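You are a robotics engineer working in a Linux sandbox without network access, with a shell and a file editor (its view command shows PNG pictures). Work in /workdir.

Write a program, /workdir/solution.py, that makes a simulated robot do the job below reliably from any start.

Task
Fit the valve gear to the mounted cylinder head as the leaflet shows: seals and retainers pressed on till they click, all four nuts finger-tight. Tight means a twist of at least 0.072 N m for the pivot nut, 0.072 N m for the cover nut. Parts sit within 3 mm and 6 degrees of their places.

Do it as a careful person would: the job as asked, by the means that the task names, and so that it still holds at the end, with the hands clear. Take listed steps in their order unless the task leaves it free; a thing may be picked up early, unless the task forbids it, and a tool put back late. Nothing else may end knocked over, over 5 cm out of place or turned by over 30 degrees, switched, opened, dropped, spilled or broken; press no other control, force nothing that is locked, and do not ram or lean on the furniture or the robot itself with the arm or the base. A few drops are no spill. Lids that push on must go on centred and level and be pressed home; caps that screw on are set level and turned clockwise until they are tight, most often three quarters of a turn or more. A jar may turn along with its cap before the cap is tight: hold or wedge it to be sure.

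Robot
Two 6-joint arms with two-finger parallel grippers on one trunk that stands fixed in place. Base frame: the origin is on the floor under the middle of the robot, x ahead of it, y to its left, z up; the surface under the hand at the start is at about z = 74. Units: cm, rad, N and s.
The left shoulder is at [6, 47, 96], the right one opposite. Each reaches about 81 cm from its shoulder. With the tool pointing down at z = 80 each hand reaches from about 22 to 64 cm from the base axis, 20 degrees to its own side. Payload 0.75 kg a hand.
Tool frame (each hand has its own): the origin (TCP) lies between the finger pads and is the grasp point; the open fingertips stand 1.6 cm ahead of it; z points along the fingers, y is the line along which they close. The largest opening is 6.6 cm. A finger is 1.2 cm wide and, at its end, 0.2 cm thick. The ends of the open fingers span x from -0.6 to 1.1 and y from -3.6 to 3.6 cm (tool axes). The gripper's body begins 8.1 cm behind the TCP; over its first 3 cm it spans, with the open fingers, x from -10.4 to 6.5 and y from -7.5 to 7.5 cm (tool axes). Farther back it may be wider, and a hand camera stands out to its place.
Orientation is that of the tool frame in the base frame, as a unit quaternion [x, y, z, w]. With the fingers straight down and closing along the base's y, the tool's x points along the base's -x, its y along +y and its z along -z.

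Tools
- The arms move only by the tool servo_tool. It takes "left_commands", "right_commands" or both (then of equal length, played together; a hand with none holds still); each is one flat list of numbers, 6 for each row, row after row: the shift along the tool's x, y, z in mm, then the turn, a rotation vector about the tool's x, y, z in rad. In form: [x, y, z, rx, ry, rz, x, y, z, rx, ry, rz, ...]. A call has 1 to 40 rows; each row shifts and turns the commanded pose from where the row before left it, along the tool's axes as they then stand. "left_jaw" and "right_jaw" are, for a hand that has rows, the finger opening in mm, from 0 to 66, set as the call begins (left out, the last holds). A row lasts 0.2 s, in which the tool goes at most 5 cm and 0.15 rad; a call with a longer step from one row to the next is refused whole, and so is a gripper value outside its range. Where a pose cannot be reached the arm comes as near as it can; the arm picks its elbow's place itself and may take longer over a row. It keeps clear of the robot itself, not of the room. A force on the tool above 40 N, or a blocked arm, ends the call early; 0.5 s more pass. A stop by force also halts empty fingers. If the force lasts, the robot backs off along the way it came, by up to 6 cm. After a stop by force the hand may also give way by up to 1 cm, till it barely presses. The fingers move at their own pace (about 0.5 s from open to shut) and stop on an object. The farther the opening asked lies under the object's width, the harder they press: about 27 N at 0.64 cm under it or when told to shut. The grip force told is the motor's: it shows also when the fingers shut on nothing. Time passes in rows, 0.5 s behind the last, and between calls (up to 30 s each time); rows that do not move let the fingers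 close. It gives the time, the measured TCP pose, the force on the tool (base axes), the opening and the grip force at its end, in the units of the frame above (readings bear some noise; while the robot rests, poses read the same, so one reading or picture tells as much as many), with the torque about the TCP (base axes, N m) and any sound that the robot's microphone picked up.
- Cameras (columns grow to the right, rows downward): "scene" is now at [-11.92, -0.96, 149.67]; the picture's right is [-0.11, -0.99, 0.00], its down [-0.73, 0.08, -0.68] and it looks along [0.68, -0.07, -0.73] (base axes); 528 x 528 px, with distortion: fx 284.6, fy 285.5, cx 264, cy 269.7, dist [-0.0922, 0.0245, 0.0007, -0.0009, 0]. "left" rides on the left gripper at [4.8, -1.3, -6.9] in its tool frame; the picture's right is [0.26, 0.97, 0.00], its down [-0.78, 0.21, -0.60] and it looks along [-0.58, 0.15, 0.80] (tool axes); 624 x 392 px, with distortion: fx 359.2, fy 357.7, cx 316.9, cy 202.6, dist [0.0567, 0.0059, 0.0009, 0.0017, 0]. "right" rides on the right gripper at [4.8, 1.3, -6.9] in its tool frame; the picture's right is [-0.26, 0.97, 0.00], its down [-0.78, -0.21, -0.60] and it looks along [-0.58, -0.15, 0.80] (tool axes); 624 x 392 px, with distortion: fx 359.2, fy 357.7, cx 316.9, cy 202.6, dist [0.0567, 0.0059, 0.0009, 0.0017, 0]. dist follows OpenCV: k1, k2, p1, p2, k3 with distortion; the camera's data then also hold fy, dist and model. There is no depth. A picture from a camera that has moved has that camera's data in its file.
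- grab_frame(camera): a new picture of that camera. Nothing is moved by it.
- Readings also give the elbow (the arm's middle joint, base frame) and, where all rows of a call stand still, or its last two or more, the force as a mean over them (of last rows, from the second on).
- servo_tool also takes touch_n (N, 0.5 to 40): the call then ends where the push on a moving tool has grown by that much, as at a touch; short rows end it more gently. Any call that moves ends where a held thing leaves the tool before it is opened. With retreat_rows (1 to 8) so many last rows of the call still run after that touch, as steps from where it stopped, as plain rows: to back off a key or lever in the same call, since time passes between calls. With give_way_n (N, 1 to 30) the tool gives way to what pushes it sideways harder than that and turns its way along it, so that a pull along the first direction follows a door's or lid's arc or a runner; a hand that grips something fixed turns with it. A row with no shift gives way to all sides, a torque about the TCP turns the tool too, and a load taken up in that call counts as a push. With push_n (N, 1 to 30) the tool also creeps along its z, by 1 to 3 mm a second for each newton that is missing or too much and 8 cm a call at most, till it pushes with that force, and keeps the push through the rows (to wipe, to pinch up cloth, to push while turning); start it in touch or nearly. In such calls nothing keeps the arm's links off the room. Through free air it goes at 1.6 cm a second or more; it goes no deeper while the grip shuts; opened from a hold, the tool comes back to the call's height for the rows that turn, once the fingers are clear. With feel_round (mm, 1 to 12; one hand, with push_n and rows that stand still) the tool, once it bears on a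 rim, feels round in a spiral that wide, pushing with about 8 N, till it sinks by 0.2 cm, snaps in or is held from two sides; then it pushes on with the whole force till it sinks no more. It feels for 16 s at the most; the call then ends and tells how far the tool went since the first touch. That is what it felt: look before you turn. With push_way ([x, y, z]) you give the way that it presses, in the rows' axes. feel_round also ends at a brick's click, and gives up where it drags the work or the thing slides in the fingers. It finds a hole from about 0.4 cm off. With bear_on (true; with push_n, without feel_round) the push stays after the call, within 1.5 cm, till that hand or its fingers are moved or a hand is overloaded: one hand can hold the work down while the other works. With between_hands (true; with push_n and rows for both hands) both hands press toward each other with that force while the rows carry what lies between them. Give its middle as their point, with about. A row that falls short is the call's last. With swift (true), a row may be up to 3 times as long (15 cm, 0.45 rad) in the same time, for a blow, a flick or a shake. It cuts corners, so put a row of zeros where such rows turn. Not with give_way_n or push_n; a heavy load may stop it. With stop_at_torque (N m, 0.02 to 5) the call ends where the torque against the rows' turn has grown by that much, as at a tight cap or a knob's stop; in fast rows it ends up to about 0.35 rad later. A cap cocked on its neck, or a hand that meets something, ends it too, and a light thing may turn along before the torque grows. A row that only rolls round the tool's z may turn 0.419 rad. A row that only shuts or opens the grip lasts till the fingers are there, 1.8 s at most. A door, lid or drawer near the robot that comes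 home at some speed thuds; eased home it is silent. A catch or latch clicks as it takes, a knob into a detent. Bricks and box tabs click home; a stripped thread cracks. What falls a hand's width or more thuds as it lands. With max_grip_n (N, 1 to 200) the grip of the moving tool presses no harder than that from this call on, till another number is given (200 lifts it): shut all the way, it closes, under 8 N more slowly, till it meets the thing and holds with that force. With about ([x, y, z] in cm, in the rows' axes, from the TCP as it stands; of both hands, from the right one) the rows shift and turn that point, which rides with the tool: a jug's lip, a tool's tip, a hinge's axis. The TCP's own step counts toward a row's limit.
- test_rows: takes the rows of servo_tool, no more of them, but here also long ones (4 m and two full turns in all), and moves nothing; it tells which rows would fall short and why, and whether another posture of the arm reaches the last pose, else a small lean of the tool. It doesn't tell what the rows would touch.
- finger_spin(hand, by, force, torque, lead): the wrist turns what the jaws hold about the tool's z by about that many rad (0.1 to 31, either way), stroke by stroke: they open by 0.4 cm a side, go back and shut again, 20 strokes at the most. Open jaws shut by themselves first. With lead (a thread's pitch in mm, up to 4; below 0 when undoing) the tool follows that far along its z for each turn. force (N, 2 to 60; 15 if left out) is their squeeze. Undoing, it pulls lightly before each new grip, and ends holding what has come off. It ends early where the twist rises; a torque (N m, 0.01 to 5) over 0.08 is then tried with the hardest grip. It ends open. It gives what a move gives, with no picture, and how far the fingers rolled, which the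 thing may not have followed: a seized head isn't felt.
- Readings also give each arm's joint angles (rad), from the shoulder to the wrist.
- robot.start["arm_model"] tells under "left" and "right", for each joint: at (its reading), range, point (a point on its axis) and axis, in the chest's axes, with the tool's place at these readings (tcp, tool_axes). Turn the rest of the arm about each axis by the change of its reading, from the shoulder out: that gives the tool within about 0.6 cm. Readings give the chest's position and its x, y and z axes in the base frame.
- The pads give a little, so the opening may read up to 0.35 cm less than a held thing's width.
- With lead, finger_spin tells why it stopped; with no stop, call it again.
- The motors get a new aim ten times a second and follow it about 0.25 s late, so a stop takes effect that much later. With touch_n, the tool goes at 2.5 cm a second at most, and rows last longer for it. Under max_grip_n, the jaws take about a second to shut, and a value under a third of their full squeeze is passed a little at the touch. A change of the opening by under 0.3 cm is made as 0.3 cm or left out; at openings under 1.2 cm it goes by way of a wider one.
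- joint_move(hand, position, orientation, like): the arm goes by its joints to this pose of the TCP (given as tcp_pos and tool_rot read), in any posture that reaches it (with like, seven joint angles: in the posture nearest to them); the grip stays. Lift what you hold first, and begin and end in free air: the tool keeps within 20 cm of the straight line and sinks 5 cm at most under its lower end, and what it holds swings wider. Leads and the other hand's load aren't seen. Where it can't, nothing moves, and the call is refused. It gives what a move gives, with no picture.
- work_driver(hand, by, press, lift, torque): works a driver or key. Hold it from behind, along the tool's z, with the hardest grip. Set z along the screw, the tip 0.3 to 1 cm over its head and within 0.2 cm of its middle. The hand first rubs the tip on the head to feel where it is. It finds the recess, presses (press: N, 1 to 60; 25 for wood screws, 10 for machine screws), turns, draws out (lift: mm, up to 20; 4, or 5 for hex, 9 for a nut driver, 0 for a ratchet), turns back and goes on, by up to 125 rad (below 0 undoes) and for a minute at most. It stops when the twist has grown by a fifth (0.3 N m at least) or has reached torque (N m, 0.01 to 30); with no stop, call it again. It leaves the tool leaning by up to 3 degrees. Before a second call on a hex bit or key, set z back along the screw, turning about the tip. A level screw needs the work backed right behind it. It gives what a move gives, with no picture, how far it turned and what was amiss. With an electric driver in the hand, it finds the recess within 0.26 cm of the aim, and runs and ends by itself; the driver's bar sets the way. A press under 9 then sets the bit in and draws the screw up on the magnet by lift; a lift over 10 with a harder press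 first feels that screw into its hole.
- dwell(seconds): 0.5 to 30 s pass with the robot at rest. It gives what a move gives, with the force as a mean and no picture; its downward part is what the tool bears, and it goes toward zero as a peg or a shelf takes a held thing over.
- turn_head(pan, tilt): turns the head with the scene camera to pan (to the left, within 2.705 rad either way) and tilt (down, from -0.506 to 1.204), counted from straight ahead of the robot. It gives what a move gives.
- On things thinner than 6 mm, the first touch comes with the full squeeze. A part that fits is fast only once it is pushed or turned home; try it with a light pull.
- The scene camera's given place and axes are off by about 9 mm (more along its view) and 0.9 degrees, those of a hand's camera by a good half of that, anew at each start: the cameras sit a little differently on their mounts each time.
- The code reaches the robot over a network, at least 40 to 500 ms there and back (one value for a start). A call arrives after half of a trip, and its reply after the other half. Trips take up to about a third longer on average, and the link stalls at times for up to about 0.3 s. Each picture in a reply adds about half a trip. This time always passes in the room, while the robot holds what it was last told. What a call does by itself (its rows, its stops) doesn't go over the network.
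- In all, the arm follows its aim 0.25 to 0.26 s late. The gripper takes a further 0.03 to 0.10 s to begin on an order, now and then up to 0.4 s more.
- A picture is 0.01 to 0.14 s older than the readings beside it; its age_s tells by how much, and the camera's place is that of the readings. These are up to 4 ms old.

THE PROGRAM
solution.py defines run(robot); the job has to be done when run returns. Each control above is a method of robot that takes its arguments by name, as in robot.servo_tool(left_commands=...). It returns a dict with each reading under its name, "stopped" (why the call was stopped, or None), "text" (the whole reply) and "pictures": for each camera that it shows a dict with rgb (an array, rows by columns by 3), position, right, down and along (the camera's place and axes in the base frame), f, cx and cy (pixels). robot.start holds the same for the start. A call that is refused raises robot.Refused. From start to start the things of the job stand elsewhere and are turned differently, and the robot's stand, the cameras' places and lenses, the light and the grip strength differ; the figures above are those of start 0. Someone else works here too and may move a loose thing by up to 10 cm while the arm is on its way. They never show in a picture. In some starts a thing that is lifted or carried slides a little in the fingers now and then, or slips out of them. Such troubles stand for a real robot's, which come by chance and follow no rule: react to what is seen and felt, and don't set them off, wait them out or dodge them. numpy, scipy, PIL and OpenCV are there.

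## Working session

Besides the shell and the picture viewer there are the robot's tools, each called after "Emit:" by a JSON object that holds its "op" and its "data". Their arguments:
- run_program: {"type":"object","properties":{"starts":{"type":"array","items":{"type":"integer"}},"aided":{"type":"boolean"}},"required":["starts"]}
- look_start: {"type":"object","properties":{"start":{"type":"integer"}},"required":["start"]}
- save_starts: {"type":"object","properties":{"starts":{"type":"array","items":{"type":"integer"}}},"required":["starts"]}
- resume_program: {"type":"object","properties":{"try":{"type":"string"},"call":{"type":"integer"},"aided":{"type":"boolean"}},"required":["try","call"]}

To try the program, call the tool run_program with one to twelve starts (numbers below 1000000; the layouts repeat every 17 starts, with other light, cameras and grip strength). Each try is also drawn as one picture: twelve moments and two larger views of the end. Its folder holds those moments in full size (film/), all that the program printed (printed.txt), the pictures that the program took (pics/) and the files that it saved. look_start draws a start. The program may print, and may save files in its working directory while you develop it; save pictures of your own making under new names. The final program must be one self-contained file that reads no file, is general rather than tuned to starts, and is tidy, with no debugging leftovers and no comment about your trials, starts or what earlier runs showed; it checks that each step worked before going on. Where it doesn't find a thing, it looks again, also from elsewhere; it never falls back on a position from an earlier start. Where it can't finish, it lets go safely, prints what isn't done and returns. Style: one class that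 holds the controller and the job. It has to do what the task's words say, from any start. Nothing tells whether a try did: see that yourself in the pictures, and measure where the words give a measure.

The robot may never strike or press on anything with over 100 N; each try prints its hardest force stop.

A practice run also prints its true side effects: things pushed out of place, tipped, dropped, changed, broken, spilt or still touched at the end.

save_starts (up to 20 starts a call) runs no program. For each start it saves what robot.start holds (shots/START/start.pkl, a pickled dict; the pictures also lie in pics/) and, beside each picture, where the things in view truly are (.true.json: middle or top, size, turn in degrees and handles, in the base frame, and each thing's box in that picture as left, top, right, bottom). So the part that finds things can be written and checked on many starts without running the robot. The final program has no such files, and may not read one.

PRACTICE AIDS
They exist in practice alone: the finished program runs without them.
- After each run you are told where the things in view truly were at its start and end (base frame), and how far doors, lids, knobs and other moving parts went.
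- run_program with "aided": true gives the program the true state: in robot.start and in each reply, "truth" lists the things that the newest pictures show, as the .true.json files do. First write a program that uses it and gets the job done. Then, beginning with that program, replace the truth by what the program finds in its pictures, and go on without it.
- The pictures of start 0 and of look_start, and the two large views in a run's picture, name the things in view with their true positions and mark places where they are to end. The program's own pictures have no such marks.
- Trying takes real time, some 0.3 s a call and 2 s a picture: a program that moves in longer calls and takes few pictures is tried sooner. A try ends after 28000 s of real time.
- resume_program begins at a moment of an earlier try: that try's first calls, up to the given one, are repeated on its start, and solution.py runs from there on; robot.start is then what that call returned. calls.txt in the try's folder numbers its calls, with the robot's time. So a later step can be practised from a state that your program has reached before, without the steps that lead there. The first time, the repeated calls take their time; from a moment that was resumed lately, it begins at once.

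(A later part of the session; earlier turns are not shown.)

```bash
cd /workdir && cat src/c_parts.py; cat dev/devjob.py
```

```text
# ------------------------------------------------------------ the hand, the head, the parts

def box(x0, x1, half, z0, z1, y=0.0, edges="lhs"):
    return prism(rounded(x0, x1, half) + [0, y], z0, z1, edges=edges)


def slab(first, second, edges="lhs"):
    """A bar along x between two cross sections, each (x, half width, bottom, top)."""
    return solid(*([(x, w, z0), (x, -w, z0), (x, -w, z1), (x, w, z1)] for x, w, z0, z1 in (first, second)), edges=edges)


@functools.lru_cache(maxsize=200)
def fingers_form(opening, whole=False):
    """What a hand's camera sees of the fingers at an opening, in the tool's frame; whole, all of the hand."""
    sections = [(1.6, -0.56, 0.56, 0.0, 0.16), (-2.6, -0.58, 1.43, 0.4, 2.0), (-4.3, -1.1, 2.5, 0.45, 3.0),
                (-8.1, -1.5, 2.5, 0.45, 3.2)]
    if whole:
        sections[1:] = [(0.8, -0.63, 0.7, 0.05, 0.45), (-4.0, -2.22, 1.8, 0.45, 2.4), (-4.6, -2.4, 2.5, 0.45, 3.0),
                        (-8.1, -2.8, 2.5, 0.45, 3.2)]
    solids = []
    for side in (1, -1):
        rings = [[(x, side * (opening / 2 + y), z) for x, y in ((x0, y0), (x1, y0), (x1, y1), (x0, y1))]
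                 for z, x0, x1, y0, y1 in sections]
        solids += [solid(rings[k], rings[k + 1], edges="" if k else "ls") for k in range(len(rings) - 1)]
    if whole:
        solids += [box(-2.9, 2.6, 7.6, -11.1, -8.1), box(2.6, 6.5, 2.4, -9.3, -6.5), box(-2.8, 2.8, 2.9, -22, -11.1),
                   slab((-10.5, 3.5, -14.5, -9.4), (-1.8, 3.5, -14.5, -10.2))]
    return shape(solids, 0.12)


@functools.lru_cache(maxsize=10)
def hand_cloud(opening):
    return cloud_of(fingers_form(opening, True), 1.5)


def trunk_gap(tool, opening):
    """How far a hand keeps from the robot's own trunk."""
    x, _, z = apply(tool, hand_cloud(min(math.ceil(opening), 6.6))).T
    return np.maximum(x - TRUNK[0], z - TRUNK[1]).min()


def balls_round(tool, elbow, wrist):
    """The middles and radii of balls that enclose a hand and its forearm."""
    hand = np.array([[0, 0, -1.5, 4.2], [0, 4, -7.5, 5], [0, -4, -7.5, 5], [4.5, 0, -8, 3.5], [-6, 0, -12.3, 6], [0, 0, -15, 4.5]])
    return np.vstack([np.c_[apply(tool, hand[:, :3]), hand[:, 3]], np.c_[np.linspace(wrist, elbow, 5), np.full(5, 6.0)]])


def head_form():
    """The cylinder head; x points to its back, and its origin lies on the table under the cover studs."""
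    wall = rounded(-5.01, 5.01, 5.11, 2.02, 3)
    solids = [box(-6.05, 6.85, 7.45, 0, 0.95), prism(rounded(-5.61, 5.83, 6.11, 2.43, 3), 0.95, 7.27, edges="h"),
              prism(wall, 7.7, 8.3, [post(0.42, 7.7, 8.3, 2.8, y, edges="h") for y in (2.2, -2.2)], edges="l"),
              prism(wall, 8.3, 9.3, [rounded(-4.39, 4.39, 4.49, 1.46, 3)], edges="hs"), post(0.84, 8.3, 9.3, 2.4)]
    for side in (1, -1):
        solids += [post(0.9, 7.7, 9.3, 0, 5.7 * side), post(0.8, 8.3, 8.6, -2.3, 2.2 * side),
                   post(0.85, 8.3, 9.3, 0.4, 2.2 * side), post(0.52, 9.3, 12.14, 0.4, 2.2 * side),
                   post(0.32, 8.6, 11.06, -2.3, 2.2 * side), post(0.36, 9.3, 15.0, 0, 5.7 * side, edges="ls")]
        for x, y, radius, low, high, top in ((0, 5.7, 0.39, 15.0, 16.0, 0.31), (0.4, 2.2, 0.38, 12.14, 14.0, 0.3),
                                             (-2.3, 2.2, 0.26, 11.06, 12.3, 0.18)):
            solids += [post(radius, low, high - 0.1, x, y * side, edges="s"),
                       post(radius, high - 0.1, high, x, y * side, top, edges="hs")]
        solids += [prism(circle(0.55, x, 6.5 * side, 6), 0.95, 1.33) for x in (-5.07, 5.92)]
    return shape(solids, 0.2)


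def stand_form(rods=()):
    """The wooden stand, with push rods in the holes at these y."""
    block = prism(rounded(-1.6, 1.6, 4.0), 0, 3.4, [circle(0.36, 0, y) for y in (2, -2)])
    return shape([block] + [post(0.3, 3.4, 11.15, 0, y) for y in rods], 0.2)


def part_forms():
    """Each part stands on its origin, turned as it goes on the head."""
    holes = [circle(radius, x, y) for y in (2.2, -2.2) for radius, x in ((0.586, 0), (0.352, 2.4))]
    rim, pipe = rounded(-5.0, 5.0, 5.1, 2.0, 3), circle(0.4, 0, 6.28, 12)
    return {
        "seal": shape([post(0.645, 0, 0.9, bore=0.345)]),
        "spring": shape([post(1.125, 0, 3.0, bore=0.85)]),
        "retainer": shape([post(1.18, 0.45, 0.9, bore=0.3), post(0.8, 0, 0.45, bore=0.3)]),
        "plate": shape([prism(rounded(-1.05, 3.27, 3.3, 0.8), 0, 0.2, holes, "hs"), box(0.44, 2.77, 0.67, 0.2, 1.55)], 0.12),
        "rod": shape([post(0.3, 0.15, 10.75)], 0.2),
        "rocker": shape([post(0.85, 0, 0.89, bore=0.52), post(0.715, 0.28, 0.745, 2.4),
                         slab((-0.5, 0.67, 0.25, 0.86), (-3.21, 0.4, 0.26, 0.735), "hs"),
                         slab((0.5, 0.66, 0.25, 0.86), (2.4, 0.6, 0.38, 0.78), "s"),
                         post(0.715, 0.745, 1.0, 2.4, top=0.46, edges="hs"), post(0.7, 0, 0.28, 2.4, bore=0.42, edges="ls")], 0.1),
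        "pivot nut": shape([prism(circle(0.81, sides=6), 0, 1.2, [circle(0.405)])], 0.1),
        "gasket": shape([prism(rim, 0, 0.2, [rounded(-4.315, 4.315, 4.42, 1.37, 3)])]
                        + [post(0.89, 0, 0.2, 0, y, bore=0.455) for y in (5.7, -5.7)], 0.2),
        "cover": shape([prism(rim, 0, 5.17), prism(rim, 5.17, 5.59, edges="hs", top=rounded(-4.54, 4.54, 4.63, 1.55, 3)),
                        box(-2.87, 2.87, 0.89, 5.59, 7.0),
                        solid(np.c_[np.full(12, 2.87), pipe], np.c_[np.full(12, 4.3), pipe], edges="hs")]
                       + [post(0.9, 0, 5.5, 0, y, bore=0.42) for y in (5.7, -5.7)], 0.2),
        "cover nut": shape([prism(circle(0.755, sides=6), 0.12, 1.0, [circle(0.405)]), post(0.9, 0, 0.12, bore=0.405)], 0.1),
        "stand": stand_form(),
        "rack": stand_form((2, -2)),
        "sticks": shape([box(x - 0.4, x + 0.4, 5.92, 0, 0.8) for x in (-2.68, 2.68)], 0.2),
        "leaflet": shape([prism(rounded(-9.65, -9.4, 21), 0, 26.5, top=rounded(5.0, 5.25, 21))], 1.0),
        "head": head_form()}


def cloud_of(form, gap=0.3):
    """Points all over a shape's sides and tops, for keeping the hand clear of it."""
    points = []
    for body in form.solids:
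        step = gap * (5 if body.radius > 20 else 1.6 if body.radius > 6 else 1)
        points += [row[:3] for row in edge_samples(body, gap, "lh")]
        after_low, after_high, lid = np.roll(body.low, -1, 0), np.roll(body.high, -1, 0), body.high.mean(0)
        for a, b, c, d in zip(body.low, after_low, body.high, after_high):
            across = np.linspace(0, 1, int(norm(b - a) / step) + 1, endpoint=False)[:, None]
            low, high = a + (b - a) * across, c + (d - c) * across
            side = [low + (high - low) * share for share in np.linspace(0, 1, int(norm(c - a) / step) + 2)]
            top = [high + (lid - high) * share for share in np.linspace(0, 1, int(norm(lid - c) / step) + 2)]
            spots = np.vstack(side + top)
            for hole in body.holes:
                spots = spots[(spots @ hole.normals[:-2].T - hole.offsets[:-2]).max(1) > 0]
            points += list(spots)
    points = np.array(points)
    return points[np.unique(np.round(points / (0.6 * gap)), axis=0, return_index=True)[1]]


# The turn after which a thing looks the same; 0 for a round one.
PERIOD = {name: angle * DEG for angle, names in ((0, ("seal", "spring", "retainer", "rod")), (60, ("pivot nut", "cover nut")),
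                                                 (180, ("gasket", "stand", "sticks")),
                                                 (360, ("plate", "rocker", "cover", "rack", "head", "leaflet")))
          for name in names}

# The turns about its x axis, in degrees, after which a part that has toppled comes to rest.
TOPPLED = {"seal": (90,), "spring": (90,), "retainer": (180, 90), "plate": (180, 153, -153), "rod": (90,),
           "rocker": (90, -90, 180), "pivot nut": (90,), "cover nut": (180, 105)}
TWO_ENDED = ("seal", "spring", "rod", "pivot nut")


def stances_of(name, form, toppled):
    """The poses in which a thing can lie on the bench, with its middle over the origin."""
    stances = []
    for angle in (0,) * (name != "rod") + TOPPLED.get(name, ()) * toppled:
        axes = turn([angle * DEG, 0, 0])
        height = 0.5 * (name == "gasket") - (form.corners @ axes[2]).min()
        stances.append(pose([*-(axes @ form.centre)[:2], height], axes=axes))
    return stances


def middle_of(thing):
    return apply(thing.pose, thing.form.centre)


def has_toppled(thing):
    return not thing.seat and lean_of(thing.pose) > 1


def grips_of(name):
    """Where a part is taken: (x, y, height of the fingertips, heading of the hand, width, cost)."""
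    both = (0, math.pi)
    if name == "plate":
        along = [(1.6, 0.7, 0, 0.0), (1.6, 0.7, math.pi, 0.0), (2.55, 0.9, 0, 0.3), (2.85, 1.2, 0, 1.0)]
        across = [(0.0, 0.7, 0.0), (0.55, 1.15, 1.0)]
        return ([(x, 0, z, way, 1.34, cost) for x, z, way, cost in along]
                + [(1.6, y * side, z, side * math.pi / 2, 2.33, cost) for y, z, cost in across for side in (1, -1)])
    if name == "rocker":
        hub = [(0, 0, 0.22, way + swerve, 1.7, 3 * abs(swerve)) for way in both for swerve in (0, -15 * DEG, 15 * DEG)]
        return hub + [(-1.8, 0, 0.22, 0, 1.1, 2.5)]
    if name == "gasket":
        corners = [(side * 3.0 + 1.6 * math.cos(a), -3.1 + 1.6 * math.sin(a), a + math.pi / 2)
                   for side, angles in ((1, (-15, -45, -75)), (-1, (-105, -135, -165))) for a in np.array(angles) * DEG]
        sides = [(x, -4.76, 0.0) for x in (-2.3, 2.3)] + [(-4.66, y, math.pi / 2) for y in (-2.3, 0, 2.3)]
        return [(x, y, -0.1, heading + way, 0.67, cost) for spots, cost in ((sides, 0.0), (corners, 0.4))
                for x, y, heading in spots for way in both]
    if name == "cover":
        return [(x, 0, 6.1, way, 2.2, 0.3 * abs(x)) for x in (-1.8, 0, 1.8) for way in both]
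    height, width = {"seal": (0.25, 1.3), "spring": (1.9, 2.3), "retainer": (0.28, 2.4), "rod": (9.0, 0.6),
                     "pivot nut": (0.35, 1.4), "cover nut": (0.42, 1.3)}[name]
    return [(0, 0, height, 30 * DEG, width, 0.0)]


def pinches_of(name):
    """Where a toppled part can be pinched: (point, the line along which the fingers close, width)."""
    if name == "rocker":
        return [([0, 0, 0.45], level(math.pi / 2), 1.7), ([0, 0, 0.45], UP, 0.9)]
    if name == "plate":
        return [([1.11, 0, 0.1], level(0), 4.3)]
    height, width = {"seal": (0.45, 1.3), "spring": (1.5, 2.3), "retainer": (0.68, 2.4), "pivot nut": (0.6, 1.6),
                     "cover nut": (0.45, 1.65)}[name]
    return [([0, 0, height], level(angle * DEG), width) for angle in range(0, 180, 20)]


def hand_pose(spot, heading, tilt, over):
    """The tool's pose with its fingertips at the spot."""
    axes = tool_axes(heading, tilt, over)
    return pose(np.array(spot, float) - 1.6 * axes[:, 2], axes=axes)


def pressing_pose(spot, head, axes, z):
    """The tool's pose with its fingertips' lowest corners on a part that stands at this height over its seat."""
    corner = np.array([np.clip(-4 * axes[2, 0], -0.5, 0.5), 0, 1.6])
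    return pose(apply(head, [*spot.place[:2, 3], z + PRESSED[spot.name][0]]) - axes @ corner, axes=axes)


def stroke_pose(spot, head, z, heading, tilt, over):
    """The tool's pose for turning a nut that stands at z: low on its flats, yet clear of what lies under them."""
    floor = spot.place[2, 3] if spot.name == "pivot nut" else z
    middle = apply(head, [*spot.place[:2, 3], max(z + 0.2, floor + 0.42 + 0.35 * math.sin(tilt))])
    return hand_pose(middle + 0.4 * math.sin(tilt) * level(heading), heading, tilt, over)


def seat(name, base, x, y, z, gates, leave, sway=0.0):
    """A part's place on a base, the heights at which it meets a stud's tip, a step or a hole, and where to let go.

    Where the camera cannot line the part up well, the hand sways by so much on the way down.
    """
    return Record(name=name, base=base, place=pose([x, y, z]), gates=gates, entry=gates[0], leave=leave, sway=sway,
                  period=0 if "nut" in name else PERIOD[name], part=None, efforts=0, done=False)


def assembly(head):
    """The leaflet's seats in their order."""
    pair, one = (2.2, -2.2), (0,)
    steps = [("seal", -2.3, pair, 8.9, [12.3], 11.7), ("spring", -2.3, pair, 8.4, [12.3], 8.9),
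             ("retainer", -2.3, pair, 11.1, [12.3], 11.7), ("plate", 0.4, one, 9.3, [14.0, 12.14], 9.6),
             ("rod", 2.8, pair, 1.5, [9.5, 8.4], 2.0), ("rocker", 0.4, pair, 12.14, [14.0], 12.3),
             ("pivot nut", 0.4, pair, 13.05, [14.0], 13.8), ("gasket", 0, one, 9.3, [16.0], 9.6),
             ("cover", 0, one, 9.5, [16.0], 9.7), ("cover nut", 0, (5.7, -5.7), 15.1, [16.0], 15.8)]
    return [seat(name, head, x, y, *heights) for name, x, ys, *heights in steps for y in ys]


SQUEEZE = {"gasket": 6.0}
WATCHED = ("rod", "gasket")  # these go on under the eyes of both hands
EARS = np.array([[0, 5.7, 0], [0, -5.7, 0]])
PITCH = 0.125

# The parts that click home: their height, and the opening at which both fingertips stand on them.
PRESSED = {"seal": (0.9, 0.92), "retainer": (0.9, 1.3)}

# Each tint's range of greenness, blueness and brightness against the bench.
TINTS = {"green": ((0.22, 9), (0.2, 9), (-9, 9)), "blue": ((-0.25, 0.2), (0.68, 9), (-9, 9)),
         "red": ((-9, -0.2), (-9, 9), (-9, 9)), "brass": ((0.075, 0.3), (-9, 0.5), (-0.9, 9)),
         "steel": ((-0.05, 0.07), (0.17, 0.7), (-0.9, 9)), "black": ((-0.12, 0.15), (-0.1, 0.7), (-9, -0.7)),
         "cork": ((-0.06, 0.1), (-0.6, -0.04), (0.1, 9)), "wood": ((-0.04, 0.09), (-0.15, 0.17), (0.1, 9)),
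         "bench": ((-0.05, 0.05), (-0.17, 0.17), (-0.8, 0.35))}

# What can be found on the bench: its tint, the least share of it that has the tint, and how well its edges usually fit.
LOOKS = {"cover": ("red", 0.5, 0.68), "gasket": ("cork", 0.25, 0.88), "sticks": ("wood", 0.3, 0.8),
         "rack": ("wood", 0.25, 0.78), "plate": ("brass", 0.5, 0.87), "rocker": ("steel", 0.35, 0.69),
         "spring": ("blue", 0.4, 0.77), "retainer": ("steel", 0.7, 0.73), "cover nut": ("brass", 0.3, 0.77),
         "pivot nut": ("black", 0.18, 0.86), "seal": ("green", 0.3, 0.79), "rod": ("steel", 0.4, 0.8)}
SURE, SEEN = 0.72, 0.67  # what a find needs on the bench, and on its seat
BIG = ("cover", "gasket", "sticks", "rack")
SMALL = [name for name in LOOKS if name not in BIG]

# The solids, with their tints, that tell which way round a thing lies.
MARKS = {"cover": [(3, "steel")], "rocker": [(4, "brass")], "gasket": [(1, "cork"), (2, "cork")]}


def usual_score(name, place):
    """How well a thing's edges usually fit; black or thin ones show fewer of them when they lie on their side."""
    dim = name in ("pivot nut", "rod") and lean_of(place) > 1
    return (LOOKS[name][2] if name in LOOKS else 0.68) * (0.82 if dim else 1)
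import sys,time,os; sys.path.insert(0,'/workdir/dev')
from common import *
load(globals(),['a_geom.py','b_view.py','c_parts.py','d_arm.py'])
exec(compile(''.join(open('/workdir/src/'+f).read() for f in sorted(os.listdir('/workdir/src')) if f[0]>='e' and f.endswith('.py')),'job','exec'))
< truncated lines 263-265 >
...ntre']); z=t['foot_top_z'][0]
    if n=='plate': c=c-level(yaw)*1.11
    if n=='gasket': z=c[2]-.1
    if n in('pivot nut','cover nut'): yaw=t['yaw']*DEG
    return n,pose([c[0],c[1],z],yaw)
class Loader(pickle.Unpickler):
    def find_class(s,m,n): return Record if n in('SimpleNamespace','Record') else super().find_class(m,n)
import types; sys.modules['rec']=types.ModuleType('rec'); sys.modules['rec'].Record=Record; Record.__module__='rec'
class Counting:
    def __init__(s,robot,job): s.r=robot; s.j=job; s.start=robot.start; s.Refused=getattr(robot,'Refused',KeyError)
    def __getattr__(s,name):
        def f(**kw):
            s.j.ncall+=1; r=getattr(s.r,name)(**kw); s.j.truth=r.get('truth') or s.j.truth; s.last=r
            extra=[l for l in r['text'].split('\n') if not l.startswith(('left_','right_','chest','head pan','clock','right joints','left joints','stops so far'))]
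            if extra and name!='grab_frame': s.j.note('  !!',name,str(extra)[:170])
            return r
        return f
class Dev(ValveGearJob):
    npic=0; ncall=0; truth=(); head0=None; PICS=True
    def __init__(s,robot):
        super().__init__(robot); s.robot=Counting(robot,s); s.truth=robot.start.get('truth',())
    def note(s,*a):
        if a[0]=='TROUBLE' and not isinstance(a[1],Trouble): import traceback; a+=('BUG',traceback.format_exc()[-600:])
        print('%.0f #%d'%(s.reply['clock'],s.ncall),*[np.round(x,2) if isinstance(x,(float,np.ndarray)) else x for x in a],flush=True,file=open('log.txt','a'))
    def state(s,arm,tag):
        h=arm.holds; d=step_between(h.seated,inv(h.frame)@s.tool(arm)@h.place); s.note('   ',tag,'mm',(d[:2]*10).round(1),'z',s.height(arm),'deg',np.degrees(d[3:]).round(1),'F',arm.force.round(0),'w',arm.opening,*([s.true_near(h.thing.name,s.tool(arm)@h.place)] if tag in('past','pulled') or h.thing.name=='gasket' else []))
    def swung(s,view,tool,g,found,play):
        f=super().swung(view,tool,g,found,play); d=step_between(g.pose,f.pose); s.mark(view,g,f); s.note('    swung score %.2f len %d'%(f.score,f.length),(d[:3]*10).round(1),np.degrees(d[3:]).round(1)); return f
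    def rolled(s,view,tool,g,place,play):
        f=super().rolled(view,tool,g,place,play); d=step_between(g.pose,f.pose); s.mark(view,g,f); s.note('    rolled score %.2f len %d'%(f.score,f.length),(d[:3]*10).round(1),np.degrees(d[3:]).round(1)); return f
    def stroked(s,stroke,widths,width,doubtful,z,trim,arm):
        if doubtful or max(widths)>width+.03 or min(widths)<width-.3 or stroke%6==0: s.note('   stroke',stroke,np.array(widths),z,trim,arm.force)
    def tag(s,v):
        if not hasattr(v,'id'): s.npic+=1; v.id=s.npic; v.marks=[]; v.label=''; s.dump(v)
    def in_hand(s,v): s.tag(v); return super().in_hand(v)
    def look(s,arm):
        v=super().look(arm); r=s.robot.last; s.tag(v)
        if s.head0 is None and s.head: s.head0=np.array([*(np.round((s.head.pose[:2,3]-[0,2])/5)*5+[0,2]),74])
        d=dict(picture=dict(r['pictures'][arm.name]),hand=arm.name,q=v.q,opening=v.opening,pose=v.pose,mount=arm.mount,truth=r.get('truth'),holds=arm.holds and (arm.holds.thing.name,arm.holds.place),things=[(t.name,t.pose) for t in s.things],bench=arm.bench)
        pickle.dump(d,open('v%03d.pkl'%v.id,'wb'))
        return v
    def dump(s,v): cv2.imwrite('v%03d.jpg'%v.id,draw(v,v.marks,1.5,label='%d %s'%(v.id,v.label),gamma=.8),[1,85])
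    def mark(s,view,thing,f):
        if hasattr(view,'id'): view.marks.append(outline(view,thing.form,f.pose,s.blockers(view,thing)).pixels); view.label+=' %s %.2f'%(thing.name,f.score); s.dump(view)
    def search(s,view,thing,cover,*a,**k):
        f=super().search(view,thing,cover,*a,**k); d=step_between(thing.pose,f.pose); s.mark(view,thing,f)
        if hasattr(view,'id'): s.note('  v%d'%view.id,thing.name,'score %.2f len %d sur %.1f'%(f.score,f.length,f.surprise),'mm',(d[:3]*10).round(1),'deg',np.degrees(d[3:]).round(1))
        return f
    def true_near(s,name,place):
        c=[t for t in s.truth if NAME.get(t['name'])==name]
        if not c: return 'TRUE -'
        t=min(c,key=lambda t:norm(t['centre'][:2]-place[:2,3])); p=from_truth(t)[1]
        return 'TRUE %s yaw %d tilt %d'%((p[:3,3]-s.head0).round(2),np.degrees(yaw_of(p)),t['tilt'])
    def inspected(s,view,spot,head,fits,f):
        s.mark(view,spot.part,f); seat=max([g for g in fits if s.is_seated(spot,g.offset)],key=lambda g:g.sure,default=None); rest=max([g for g in fits if not s.is_seated(spot,g.offset)],key=lambda g:g.sure,default=None)
        s.note('INSPECT v%d'%view.id,spot.name,'score %.2f sure %.2f len %d'%(f.score,f.sure,f.length),'seat %.2f other %.2f'%(seat.sure if seat else 0,rest.sure if rest else 0),f.offset[:3,3],'yaw %.0f tilt %.0f'%(np.degrees(yaw_of(f.offset)),np.degrees(lean_of(f.offset))),s.is_seated(spot,f.offset),s.true_near(spot.name,s.head.pose@spot.place))
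    def show_plan(s,p,thing):
        over=p.hold.place[2,0]>0; hd=lambda P:round(np.degrees(bearing((P@p.hold.place)[:3,0]*(1 if over else -1))))
        s.note('PLAN',thing.name,thing.pose[:2,3],'%s t%d %s c%.1f at%s h%d>%d'%(p.arm.name,round(180-lean_of(p.hold.place)/DEG),'AB'[int(over)]+' skew'*(p.hold.span>p.hold.width),p.cost,apply(p.hold.place,[0,0,1.6])[:2].round(1),hd(p.start),0 if p.end is None else hd(p.end)),'' if p.final else 'RIGHT' if p.end is None else 'STAGE %s'%p.end[:2,3])
    def install(s,spot):
        if spot.done: return
        s.save('%02d'%[id(x) for x in s.seats].index(id(spot))); super().install(spot); s.note('DONE',spot.name,s.true_near(spot.name,s.head.pose@spot.place))
    def glide(s,arm,path,speed=4.0,free=True,push=None,pause=0,**o):
        q0,a0,t0,lag=arm.q.copy(),arm.aim.copy(),s.reply['clock'],arm.lag.copy(); r=super().glide(arm,path,speed,free,push,pause,**o)
        pickle.dump(dict(arm=arm.name,q0=q0,a0=a0,path=np.array(path),aim=arm.aim,q1=arm.q,way=arm.way,free=free and push is None,ok=r,t0=t0,t1=s.reply['clock'],lag=lag,synced=arm.synced,holds=arm.holds and arm.holds.thing.name,by=sys._getframe(2).f_code.co_name,links=vars(arm.links)),open('moves.pkl','ab')); return r
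    def pick(s,thing,plan):
        super().pick(thing,plan); arm=plan.arm
        if thing.name in DROPS and DROPS[thing.name] and not has_toppled(thing):
            h,a=DROPS[thing.name].pop(0); T=s.tool(arm)
            if h>0 or a: s.slide(arm,nudged(T,np.r_[0,0,h,T[:3,1]*a*DEG]),free=False)
            s.note('TESTDROP',thing.name,h,a); s.grip(arm,arm.opening+.8); arm.holds=None; s.grip(arm,0,4); arm.holds=Record(thing=thing,hold=plan.hold,place=inv(plan.hold.place)); raise Trouble('test drop')
    def shove(s,thing,push):
        s.note('  before',s.true_near(thing.name,thing.pose)); super().shove(thing,push); s.note('  after',s.true_near(thing.name,thing.pose),'expected',(thing.pose-s.head.pose)[:2,3])
    def tighten(s,spot):
        s.turning=spot; s.nw=0
        try: super().tighten(spot)
        finally: s.turning=None
    def send(s,arm,aims,opening=None,**o):
        r=super().send(arm,aims,opening,**o)
        if WATCH and getattr(s,'turning',None):
            s.nw+=1; T=inv(s.head.pose)@s.tool(arm); tip=apply(T,[0,0,1.6])
            s.note('      w','rows',len(aims),'tip',(tip-[*s.turning.place[:2,3],0]).round(2),'lean',round(180-lean_of(T)/DEG,1),'yaw',round(bearing(T[:3,0])/DEG),'F',arm.force.round(0),'w',arm.opening,arm.squeeze,s.true_near(s.turning.name,s.head.pose@s.turning.place))
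            if s.nw<WATCH: s.look(arm); s.note('       pic',s.npic)
        return r
    def recover(s,spot):
        s.ntr=getattr(s,'ntr',0)+1; s.save('t%02d'%s.ntr)
        if s.ntr>LIMIT: raise SystemError('too many troubles')
        super().recover(spot)
    def save(s,tag):
        keep=[a.view for a in s.arms]
        for a in s.arms: a.view=Record(**{k:vars(a.view)[k] for k in('f','centre','size','valid')})
        d={k:v for k,v in vars(s).items() if k not in('robot','reply','clouds')}
        pickle.dump(d,open('ck_%s.pkl'%tag,'wb')); s.note('CHECKPOINT',tag,'call',s.ncall)
        for a,v in zip(s.arms,keep): a.view=v
    @classmethod
    def resume(c,robot,path):
        s=c.__new__(c); vars(s).update(Loader(open(glob.glob(path)[0],'rb')).load()); s.robot=Counting(robot,s); s.reply=robot.start; s.ntr=0
        s.forms=part_forms(); s.clouds={n:cloud_of(f) for n,f in s.forms.items()}
        for t in s.things+[a.holds.thing for a in s.arms if a.holds]:
            if t.name!='stand': t.form=s.forms[t.name]
        vars(s).pop('watch',0); vars(s).setdefault('dropped',set()); vars(s).setdefault('barren',[])
        for x,y in zip(s.seats,assembly(s.head)): x.base=s.head; x.sway=y.sway
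        return s
LIMIT=14; WATCH=0; TASK=None; DROPS={}
def main(robot,resume=None,upto=17):
    import traceback
    J=Dev.resume(robot,'/workdir/runs/'+resume) if resume else Dev(robot)
    try:
        if not resume: J.get_ready(); J.survey(); J.note('THINGS',[(t.name,round(t.sure,2)) for t in J.things])
        elif '/ck_t' in resume: J.recover(next(x for x in J.seats if not x.done))
        if TASK: J.save('S'); TASK(J)
        for spot in J.seats[:upto]: J.install(spot)
        if upto<17: [J.park(arm) for arm in J.arms]
        else: J.withdraw()
        J.note('FINISHED')
    except Exception: J.note('FAILED',traceback.format_exc()[-700:])
    J.note('cpu',time.process_time())

def guarded(J,f,spot,n=4):
    for _ in range(n):
        try: return f()
        except Trouble as t: J.note('TROUBLE',t); J.recover(spot)
def task_shove(J):
    for name in dict.fromkeys(s.name for s in J.seats):
        spot=[s for s in J.seats if s.name==name][-1]
        if name in('rod','gasket'): continue
        def f():
            J.seek(name)
            for thing in J.loose(name):
                if thing in J.things and (name in('rocker','pivot nut','cover nut') or not J.plan_carry(thing,spot)): J.free_up(thing,spot)
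        guarded(J,f,spot)

def lay(J,thing,angle):
    try: return lay_(J,thing,angle)
    finally: vars(J).pop("slant_in_hand",0); vars(J).pop("free_poses",0)
def lay_(J,thing,angle):
    """dev: leaves an upright part toppled by picking it and releasing it turned"""
    rows=[]
    stance=pose(axes=turn([angle*DEG,0,0])); fake=Record(**vars(thing)); name=thing.name
    keep=ValveGearJob.slant_in_hand
    def slant(t,grip):
        top=grip[:3,:3].T@stance[2,:3]
        if abs(angle)==90 and name!='rocker':
            c=unit(np.cross(grip[:3,1],UP)); top=max([grip[:3,:3].T@c,-grip[:3,:3].T@c],key=lambda v:-v[2])
        return math.acos(np.clip(-top[2],-1,1)),unit(np.cross(-UP,top))
    J.slant_in_hand=slant; P=globals()['pinches_of']
    if name=='rocker': globals()['pinches_of']=lambda n:P(n)[:1]
    plan=J.plan_righting(thing); globals()['pinches_of']=P
    if plan:
        J.show_plan(plan,thing); J.pick(thing,plan); fp=J.free_poses; J.free_poses=lambda t:[]; J.put_aside(plan.arm); del J.free_poses
    del J.slant_in_hand
    return plan
def task_topple(J,todo):
    for name,angle in todo:
        spot=[s for s in J.seats if s.name==name][-1]
        def f():
            J.seek(name)
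            things=sorted(J.loose(name),key=lambda t:t.pose[0,3])
            J.note('LAY',name,angle,any(lay(J,t,angle) for t in things))
        guarded(J,f,spot)
        for k in range(4):
            def g():
                J.seek(name); J.note('  truth',[(t['centre'],t['tilt'],t['yaw']) for t in J.truth if NAME.get(t['name'])==name],'belief',[(middle_of(t).round(1),round(lean_of(t.pose)/DEG),round(t.sure,2)) for t in J.loose(name)])
                down=[t for t in J.loose(name) if has_toppled(t)]
                if not down: return True
                plan=J.plan_carry(down[0],spot)
                if not plan: J.note('NO PLAN'); return True
                J.carry(down[0],spot,plan)
            if guarded(J,g,spot): break

def task_drop(J,names):
    rng=np.random.default_rng(int(J.head.pose[0,3]*1000))
    for name in names:
        spot=[s for s in J.seats if s.name==name][-1]
        def f():
            J.seek(name)
            rows=[(c,w,t) for t in J.loose(name) if not has_toppled(t) or name=='rod' for c,w in J.takers(t,J.ways_for(t),1)]
            if not rows: return J.note('CANNOT TAKE',name)
            c,w,thing=min(rows,key=lambda r:r[0]); arm=w.arm; J.pick(thing,Record(arm=arm,hold=w.hold,start=w.take[1]))
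            places=J.free_places(thing,6)
            for k in range(600):
                place=places[k//100%len(places)]; h=rng.uniform(2,5)
                axes=tool_axes(rng.uniform(-3,3),0,0)@turn(level(rng.uniform(0,6.3))*rng.uniform(45,80)*DEG)
                part=apply(pose(axes=axes)@arm.holds.place,thing.form.corners); tool=pose(place+[*-part.mean(0)[:2],h-part[:,2].min()],axes=axes)
                if J.strain(arm,tool)<2 and J.clearance(tool,6,thing)>1: break
            J.travel(arm,tool); J.note('DROP',name,h); thing.pose=tool@arm.holds.place; arm.holds=None; J.grip(arm,6.6); J.call('dwell',seconds=2); J.lose(thing,True); J.back_off(arm,4)
        guarded(J,f,spot)
        for k in range(5):
            def g():
                J.seek(name); J.note('  belief',[(middle_of(t).round(1).tolist(),round(lean_of(t.pose)/DEG),round(t.sure,2)) for t in J.loose(name)])
                down=[t for t in J.loose(name) if has_toppled(t)]
                if not down: return True
                plan=J.plan_carry(down[0],spot)
                if not plan: J.note('NO PLAN'); return not J.free_up(down[0],spot)
                if plan.final: plan.end=None
                J.carry(down[0],spot,plan)
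            if guarded(J,g,spot): break
def task_peck(J,n=8):
    spot=J.seats[13]; thing=J.loose('gasket')[0]; plan=J.plan_carry(thing,spot); J.show_plan(plan,thing); J.pick(thing,plan); arm=plan.arm
    J.bring_over(arm,spot,plan.end)
    for k in range(n):
        J.note('PECK',k,J.pass_gate(arm,spot,16.0),'roll',np.degrees(turn_vector(arm.holds.place@arm.holds.hold.place)))
        if k<n-1: J.slide(arm,J.goal(arm,17),speed=.5,free=False); J.take_aim(arm)
    J.put_on(arm,spot,plan.end) if 0 else None
    J.slide(arm,J.goal(arm,17.3),speed=.5,free=False); J.put_on(arm,spot,plan.end)
def task_flat(J):
    spot=J.seats[13]
    def f():
        thing=J.loose('gasket')[0]; rows=[]
        for c,w in J.takers(thing,J.ways_for(thing),12):
            for place in J.free_places(thing,8):
                for strain,at in J.choices(w.arm,w.hold.place,J.turns_of(pose(place),30*DEG),rise=2.0)[:6]:
                    if gap_to(thing.form,apply(inv(at),J.footprints(thing)),1.0)>.5 and J.clearance(shifted(at@w.hold.place,.4*UP),2,thing)>.3: rows.append((c+strain,w,at))
        if not rows: return J.note('NO FLAT PLACE')
        c,w,at=min(rows,key=lambda r:r[0]); J.pick(thing,Record(arm=w.arm,hold=w.hold,start=w.take[1])); J.set_down(w.arm,at); J.note('LAID FLAT',at[:2,3]); J.lose(J.loose('gasket')[0],True)
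    guarded(J,f,spot); J.install(spot)
```

```bash
cd /workdir && ls runs | tail -14; cat dev/lg.sh; cat /tmp/ry.py; python3 /tmp/ry.py '053*'; python3 /tmp/ry.py '047*'
```

```text
051_start93
052_start110
053_start112
053_start115
053_start116
053_start117
053_start118
053_start119
053_start120
053_start121
053_start123
053_start124
053_start126
053_start127
#!/bin/sh
# usage: lg.sh run  -> condensed log
grep -v '^\S* \S*   v[0-9]\|rolled\|down mm\|stroke \|press [0-9]\|CHECKPOINT [0-9]\|shove option' /workdir/runs/$1/log.txt | cut -c1-${2:-190}
import pickle,glob,sys,numpy as np
for run in sorted(glob.glob('/workdir/runs/'+sys.argv[1])):
    seq={}
    for f in sorted(glob.glob(run+'/v*.pkl'))[60:]:
        try: d=pickle.load(open(f,'rb'))
        except Exception as e: continue
        R=[t for t in d['truth'] or () if t['name']=='rocker arm' and 86.3<t['centre'][2]<87.1]
        for t in R:
            k=round(t['centre'][1]/2.2); k=round(t['centre'][1]); s=seq.setdefault(k,[]); v=(round(t['yaw']+90),round(t['tilt']))
            if not s or abs(s[-1][1][0]-v[0])>1: s.append((f[-7:-4],v))
    if seq:
        st=[l.split('STROKES')[1].strip() for l in open(run+'/log.txt') if 'STROKES' in l][:2]
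        print(run[-12:],seq,st)
053_start112 {-6: [('120', (0, 0))], -10: [('126', (0, 0))]} ['right [25.   68.68  8.68] 0', 'right [10.   68.68  8.68] 0']
053_start115 {9: [('113', (0, 0))], 5: [('122', (0, 0))]} ['left [  5.    37.45 -82.55] 0', 'left [  25.     17.45 -102.55] 0']
053_start116 {-16: [('161', (0, 0))], -20: [('170', (-1, 0))]} ['right [  5.   103.74 -16.26] 0', 'right [  0.   153.74  33.74] 0']
053_start117 {24: [('140', (-1, 0))], 20: [('146', (2, 0))]} ['left [   0.   -29.4 -149.4] 0', 'left [  0.    90.72 -29.28] 0']
053_start118 {-1: [('104', (0, 0))], -5: [('113', (1, 0)), ('132', (-3, 0)), ('134', (-8, 0)), ('136', (-10, 1))]} ['right [40.  72.2 12.2] 0', 'left [ 45.   -14.82 -74.82] 0']
053_start119 {-1: [('105', (-1, 0))], -5: [('111', (1, 0)), ('132', (3, 1))]} ['right [ 20.   109.07 -10.93] 0', 'right [  0.   109.07 -10.93] 0']
053_start121 {4: [('125', (0, 0)), ('139', (-9, 1))], 0: [('131', (0, 0))]} ['right [45.   75.18 15.18] 0', 'left [ 35.  -12.7 -72.7] 0']
053_start123 {9: [('153', (0, 0)), ('184', (-4, 1))], 5: [('176', (-1, 0))]} ['left [  5.    28.47 -91.53] 0', 'left [  25.     18.47 -101.53] 0']
053_start124 {-6: [('090', (-1, 0))], -10: [('100', (0, 0))]} ['right [  5.   104.47 -15.53] 0', 'right [  0.   134.47  14.47] 0']
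053_start126 {-6: [('177', (-1, 0))], -10: [('183', (0, 0))]} ['right [15.   61.75  1.75] 0', 'right [  5.   111.76  -8.24] 0']
053_start127 {4: [('184', (0, 0))]} []
/047_start85 {-1: [('089', (0, 0))], -5: [('095', (1, 0))]} ['right [ 20.   109.09 -10.91] 0', 'right [  0.    49.07 -70.93] 0']
/047_start86 {24: [('124', (0, 0))], 20: [('130', (3, 1))]} ['left [   0.    -19.66 -139.66] 0', 'left [  0.    90.33 -29.67] 0']
/047_start87 {4: [('111', (2, 0))], 0: [('117', (0, 0)), ('136', (4, 1))]} ['right [45.   75.13 15.13] 0', 'left [ 40.   -12.74 -72.74] 0']
/047_start88 {9: [('167', (0, 0))], 5: [('176', (-1, 1))]} ['left [ 15.    -9.62 -69.62] 0', 'left [ 30.    -9.63 -69.63] 0']
/047_start89 {9: [('147', (0, 0))], 5: [('156', (0, 0))]} ['left [  5.    38.26 -81.74] 0', 'left [  25.     18.25 -101.75] 0']
/047_start90 {-6: [('097', (0, 1)), ('116', (4, 1))], -10: [('105', (1, 0))]} ['right [  5.   104.43 -15.57] 0', 'right [  0.   134.44  14.44] 0']
/047_start91 {24: [('085', (-1, 0))], 20: [('091', (0, 0))]} ['left [  0.    90.47 -29.53] 0', 'left [  0.    90.47 -29.53] 0']
/047_start92 {-6: [('122', (-2, 0)), ('136', (6, 1))], -10: [('128', (0, 0))]} ['right [15.   61.77  1.77] 0', 'right [  5.   111.77  -8.23] 0']
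/047_start93 {4: [('094', (0, 0))]} []
/047_start95 {-6: [('092', (0, 0))], -10: [('098', (0, 0))]} ['right [25.   68.65  8.65] 0', 'right [10.   68.65  8.65] 0']
/047_start96 {4: [('101', (0, 4)), ('115', (-2, 1))], 0: [('107', (0, 0))]} ['left [  5.  31. -89.] 0', 'left [  25.     11.01 -108.99] 0']
```

```bash
cd /workdir && d=$(ls -d runs/053*121); ls $d | head -50 | tr '\n' ' '; grep -n "CHECKPOINT 09" $d/log.txt; awk '/CHECKPOINT 09/{f=1} f' $d/log.txt | grep -v "^[0-9]* #[0-9]*   v[0-9]" | cut -c1-210 | head -120
```

```text
calls.txt ck_00.pkl ck_01.pkl ck_02.pkl ck_03.pkl ck_04.pkl ck_05.pkl ck_06.pkl ck_07.pkl ck_08.pkl ck_09.pkl ck_10.pkl ck_11.pkl ck_12.pkl ck_13.pkl ck_t01.pkl ck_t02.pkl film film.png log.txt moves.pkl pics printed.txt solution.py v001.jpg v001.pkl v002.jpg v002.pkl v003.jpg v003.pkl v004.jpg v004.pkl v005.jpg v005.pkl v006.jpg v006.pkl v007.jpg v007.pkl v008.jpg v008.pkl v009.jpg v009.pkl v010.jpg v010.pkl v011.jpg v011.pkl v012.jpg v012.pkl v013.jpg v013.pkl 383:983 #445 CHECKPOINT 09 call 445
983 #445 CHECKPOINT 09 call 445
983 #445 PLAN rocker [37.37  4.45] left t0 B c3.6 at[0. 0.] h86>75 STAGE [36.41  7.15]
1002 #455 gripped rocker 1.59 26.7
1012 #462 PLAN rocker [36.41  7.15] left t30 B c1.1 at[0. 0.] h75>0 
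1023 #471 gripped rocker 1.59 26.8
1036 #479     over 14.00 mm [-0.2  0.5] z 14.45 deg [0.1 0.  0.1] F [-5.  7. -3.] w 1.59
1039 #482     past mm [0.7 1.1] z 13.9 deg [-0.1 -0.2  0.1] F [ 5. -4.  0.] w 1.59 TRUE [ 0.5  2.4 14. ] yaw 0 tilt 1
1044 #487     over 14.00 mm [-0.8  0.1] z 14.43 deg [-0.1 -0.   0. ] F [  9. -12.  -1.] w 1.59
1052 #490     past mm [-0.7  0.2] z 13.28 deg [ 0.3  0.  -0.2] F [ 1.  0. -4.] w 1.59 TRUE [ 0.4  2.2 13.4] yaw 0 tilt 0
1055 #491     down mm [-0.5  0.4] z 12.16 deg [ 0.1 -0.  -0. ] F [-2.  3.  1.] w 1.59
1062 #495 INSPECT v125 rocker score 0.79 sure 0.84 len 101 seat 0.84 other 0.44 [ 0.42  2.21 12.05] yaw -1 tilt 0 True TRUE [ 0.4  2.3 12.1] yaw 0 tilt 0
1062 #495 DONE rocker TRUE [ 0.4  2.3 12.1] yaw 0 tilt 0
1062 #495 CHECKPOINT 10 call 495
1062 #495 PLAN rocker [ 51.06 -30.57] right t40 B c3.4 at[0. 0.] h10>0 
1083 #504 gripped rocker 1.59 27.1
1096 #513     over 14.00 mm [-0.7 -1. ] z 14.3 deg [-0.  -0.1 -0. ] F [-0.  0.  1.] w 1.58
1099 #516     past mm [-0.3 -0.7] z 13.39 deg [-0.3 -0.4 -0.1] F [11. 14. -1.] w 1.58 TRUE [ 0.4 -2.2 13.5] yaw -1 tilt 1
1102 #517     down mm [-0.7 -0.4] z 12.24 deg [-0.2  0.   0.3] F [3. 3. 2.] w 1.58
1110 #521 INSPECT v131 rocker score 0.69 sure 0.74 len 111 seat 0.74 other 0.46 [ 0.41 -2.21 12.09] yaw 1 tilt 2 True TRUE [ 0.4 -2.2 12.1] yaw 0 tilt 0
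1110 #521 DONE rocker TRUE [ 0.4 -2.2 12.1] yaw 0 tilt 0
1110 #521 CHECKPOINT 11 call 521
1110 #521 PLAN pivot nut [33.62 22.6 ] left t30 A c2.2 at[0. 0.] h95>-10 
1128 #530 gripped pivot nut 1.32 27.0
1147 #539     on mm [ 0.1 -0.3] z 13.66 deg [ 0.1 -0.3 -0.1] F [ 3. -4.  9.] w 1.32
1151 #540     turned mm [-0.2 -0.5] z 13.67 deg [ -0.   -0.3 -60.1] F [-8.  6. -2.] w 1.32
1153 #542     pulled mm [ 0. -0.] z 13.69 deg [ -0.3  -0.6 -60.1] F [  6.  -8. -13.] w 1.32 TRUE [ 0.5  2.2 13.8] yaw 80 tilt 0
1160 #547 INSPECT v137 pivot nut score 0.88 sure 0.88 len 52 seat 0.59 other 0.88 [ 0.39  2.16 13.66] yaw -100 tilt 1 False TRUE [ 0.5  2.2 13.8] yaw 80 tilt 0
1160 #547 STROKES right [45.   75.18 15.18] 0
1178 #556    stroke 0 [1.35 1.35] 13.66 0.0 [ 7.5 11.5 -0.4]
1245 #588    stroke 6 [1.35 1.35] 13.54 0.0 [ 3.7  5.3 -0.1]
1312 #620    stroke 12 [1.34 1.34] 13.42 0.0 [-0.8 -2.  -1.2]
1378 #651    stroke 18 [1.35 1.35] 13.29 0.0 [5.6 7.1 0.1]
1444 #682    stroke 24 [1.34 1.34] 13.17 0.0 [ 2.2  2.8 -0.5]
1511 #713    stroke 30 [1.34 1.35] 13.05 0.0 [-4.6 -7.  -1.3]
1567 #739    stroke 35 [1.34 1.47] 13.05 0.0 [4.8 6.1 0.8]
1581 #747    stroke 36 [1.46 1.51 1.47 1.34 1.39] 13.05 0.0 [-0.3 -0.2 -0.8]
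1595 #756    stroke 37 [1.4  1.48 1.51 1.41 1.36] 13.05 0.0 [-4.7 -7.5 -1.5]
1600 #760 INSPECT v139 pivot nut score 0.82 sure 0.87 len 32 seat 0.87 other 0.46 [ 0.38  2.19 12.94] yaw -71 tilt 1 True TRUE [ 0.5  2.2 13. ] yaw 110 tilt 0
1600 #760 DONE pivot nut TRUE [ 0.5  2.2 13. ] yaw 110 tilt 0
1600 #760 CHECKPOINT 12 call 760
1600 #760 PLAN pivot nut [55.06 14.83] left t10 B c5.4 at[0. 0.] h-82>135 STAGE [36.99  8.73]
1623 #771 gripped pivot nut 1.32 26.9
1638 #778 PLAN pivot nut [36.99  8.73] left t35 A c2.3 at[0. 0.] h-165>-10 
1654 #787 gripped pivot nut 1.32 26.9
1675 #795     on mm [ 0.3 -0.6] z 13.97 deg [-0.1 -0.2  0.1] F [ 1. -0. -0.] w 1.32
1679 #796     turned mm [ 0.7 -1.2] z 13.88 deg [ -0.   -0.6 -59.8] F [-12.   9.   2.] w 1.32
1681 #798     pulled mm [1.1 1.2] z 14.01 deg [  0.2  -0.1 -60. ] F [-2.  2.  0.] w 1.32 TRUE [ 0.6 -2.1 14.1] yaw 140 tilt 1
1688 #803 INSPECT v148 pivot nut score 0.92 sure 0.92 len 53 seat 0.57 other 0.92 [ 0.41 -2.21 13.69] yaw -88 tilt 1 False TRUE [ 0.5 -2.2 13.8] yaw 152 tilt 0
1688 #803 STROKES left [ 35.  -12.7 -72.7] 0
1698 #810    stroke 0 [1.35] 13.69 0.0 [ 8.8 -6.7  0.7]
1759 #842    stroke 6 [1.35 1.35] 13.58 0.0 [10.5 -7.1  0.4]
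1824 #878    stroke 12 [1.35 1.35] 13.45 0.0 [ 7.8 -5.1  0.4]
1886 #911    stroke 18 [1.34 1.34] 13.33 0.0 [ 9.1 -6.8  0.5]
1946 #941    stroke 24 [1.34 1.35] 13.2 0.0 [ 8.5 -5.5  0.3]
2006 #971    stroke 30 [1.35 1.35] 13.08 0.0 [-7.3  6.  -2.1]
2065 #1001    stroke 36 [1.33 1.35] 13.05 0.0 [-7.4  5.4 -2. ]
2076 #1006    stroke 37 [1.52 1.35] 13.05 0.0 [ 8.  -6.7  0.6]
2085 #1012   !! servo_tool ['stopped in row 5 (left hand): the held thing left the tool; the commanded pose is now the measured one']
2090 #1014    stroke 38 [1.32 1.35 1.46 0.   0.  ] 13.05 0.0 [ 4.  -2.3  0.5]
2105 #1025    stroke 39 [1.34 1.36 1.47 1.51 1.45] 13.05 -0.1 [ 8.8 -6.3  4.5]
2111 #1030 INSPECT v150 pivot nut score 0.91 sure 0.96 len 43 seat 0.96 other 0.38 [ 0.39 -2.19 12.96] yaw -56 tilt 1 True TRUE [ 0.5 -2.2 13. ] yaw 124 tilt 0
2111 #1030 DONE pivot nut TRUE [ 0.5 -2.2 13. ] yaw 124 tilt 0
2111 #1030 CHECKPOINT 13 call 1030
2111 #1030 PLAN gasket [ 57.71 -19.86] right t35 A c7.7 at[ 4.5 -3.5] h79>75 
2137 #1040 gripped gasket 0.63 20.9
2143 #1043     rolled score 0.86 len 129 [-2.1 -3.3  1.5] [-1.2 -1.7 -3.3]
2146 #1044 WATCH 0.46 0.15
2150 #1045 FAILED Traceback (most recent call last):
  File "<string>", line 118, in main
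  File "<string>", line 68, in install
  File "job", line 1955, in install
  File "job", line 1898, in fetch
  File "job", line 1864, in carry
  File "job", line 1306, in put_on
  File "job", line 1301, in bring_over
  File "job", line 1232, in take_aim
TypeError: 'NoneType' object is not callable

2150 #1045 cpu 231.04
```

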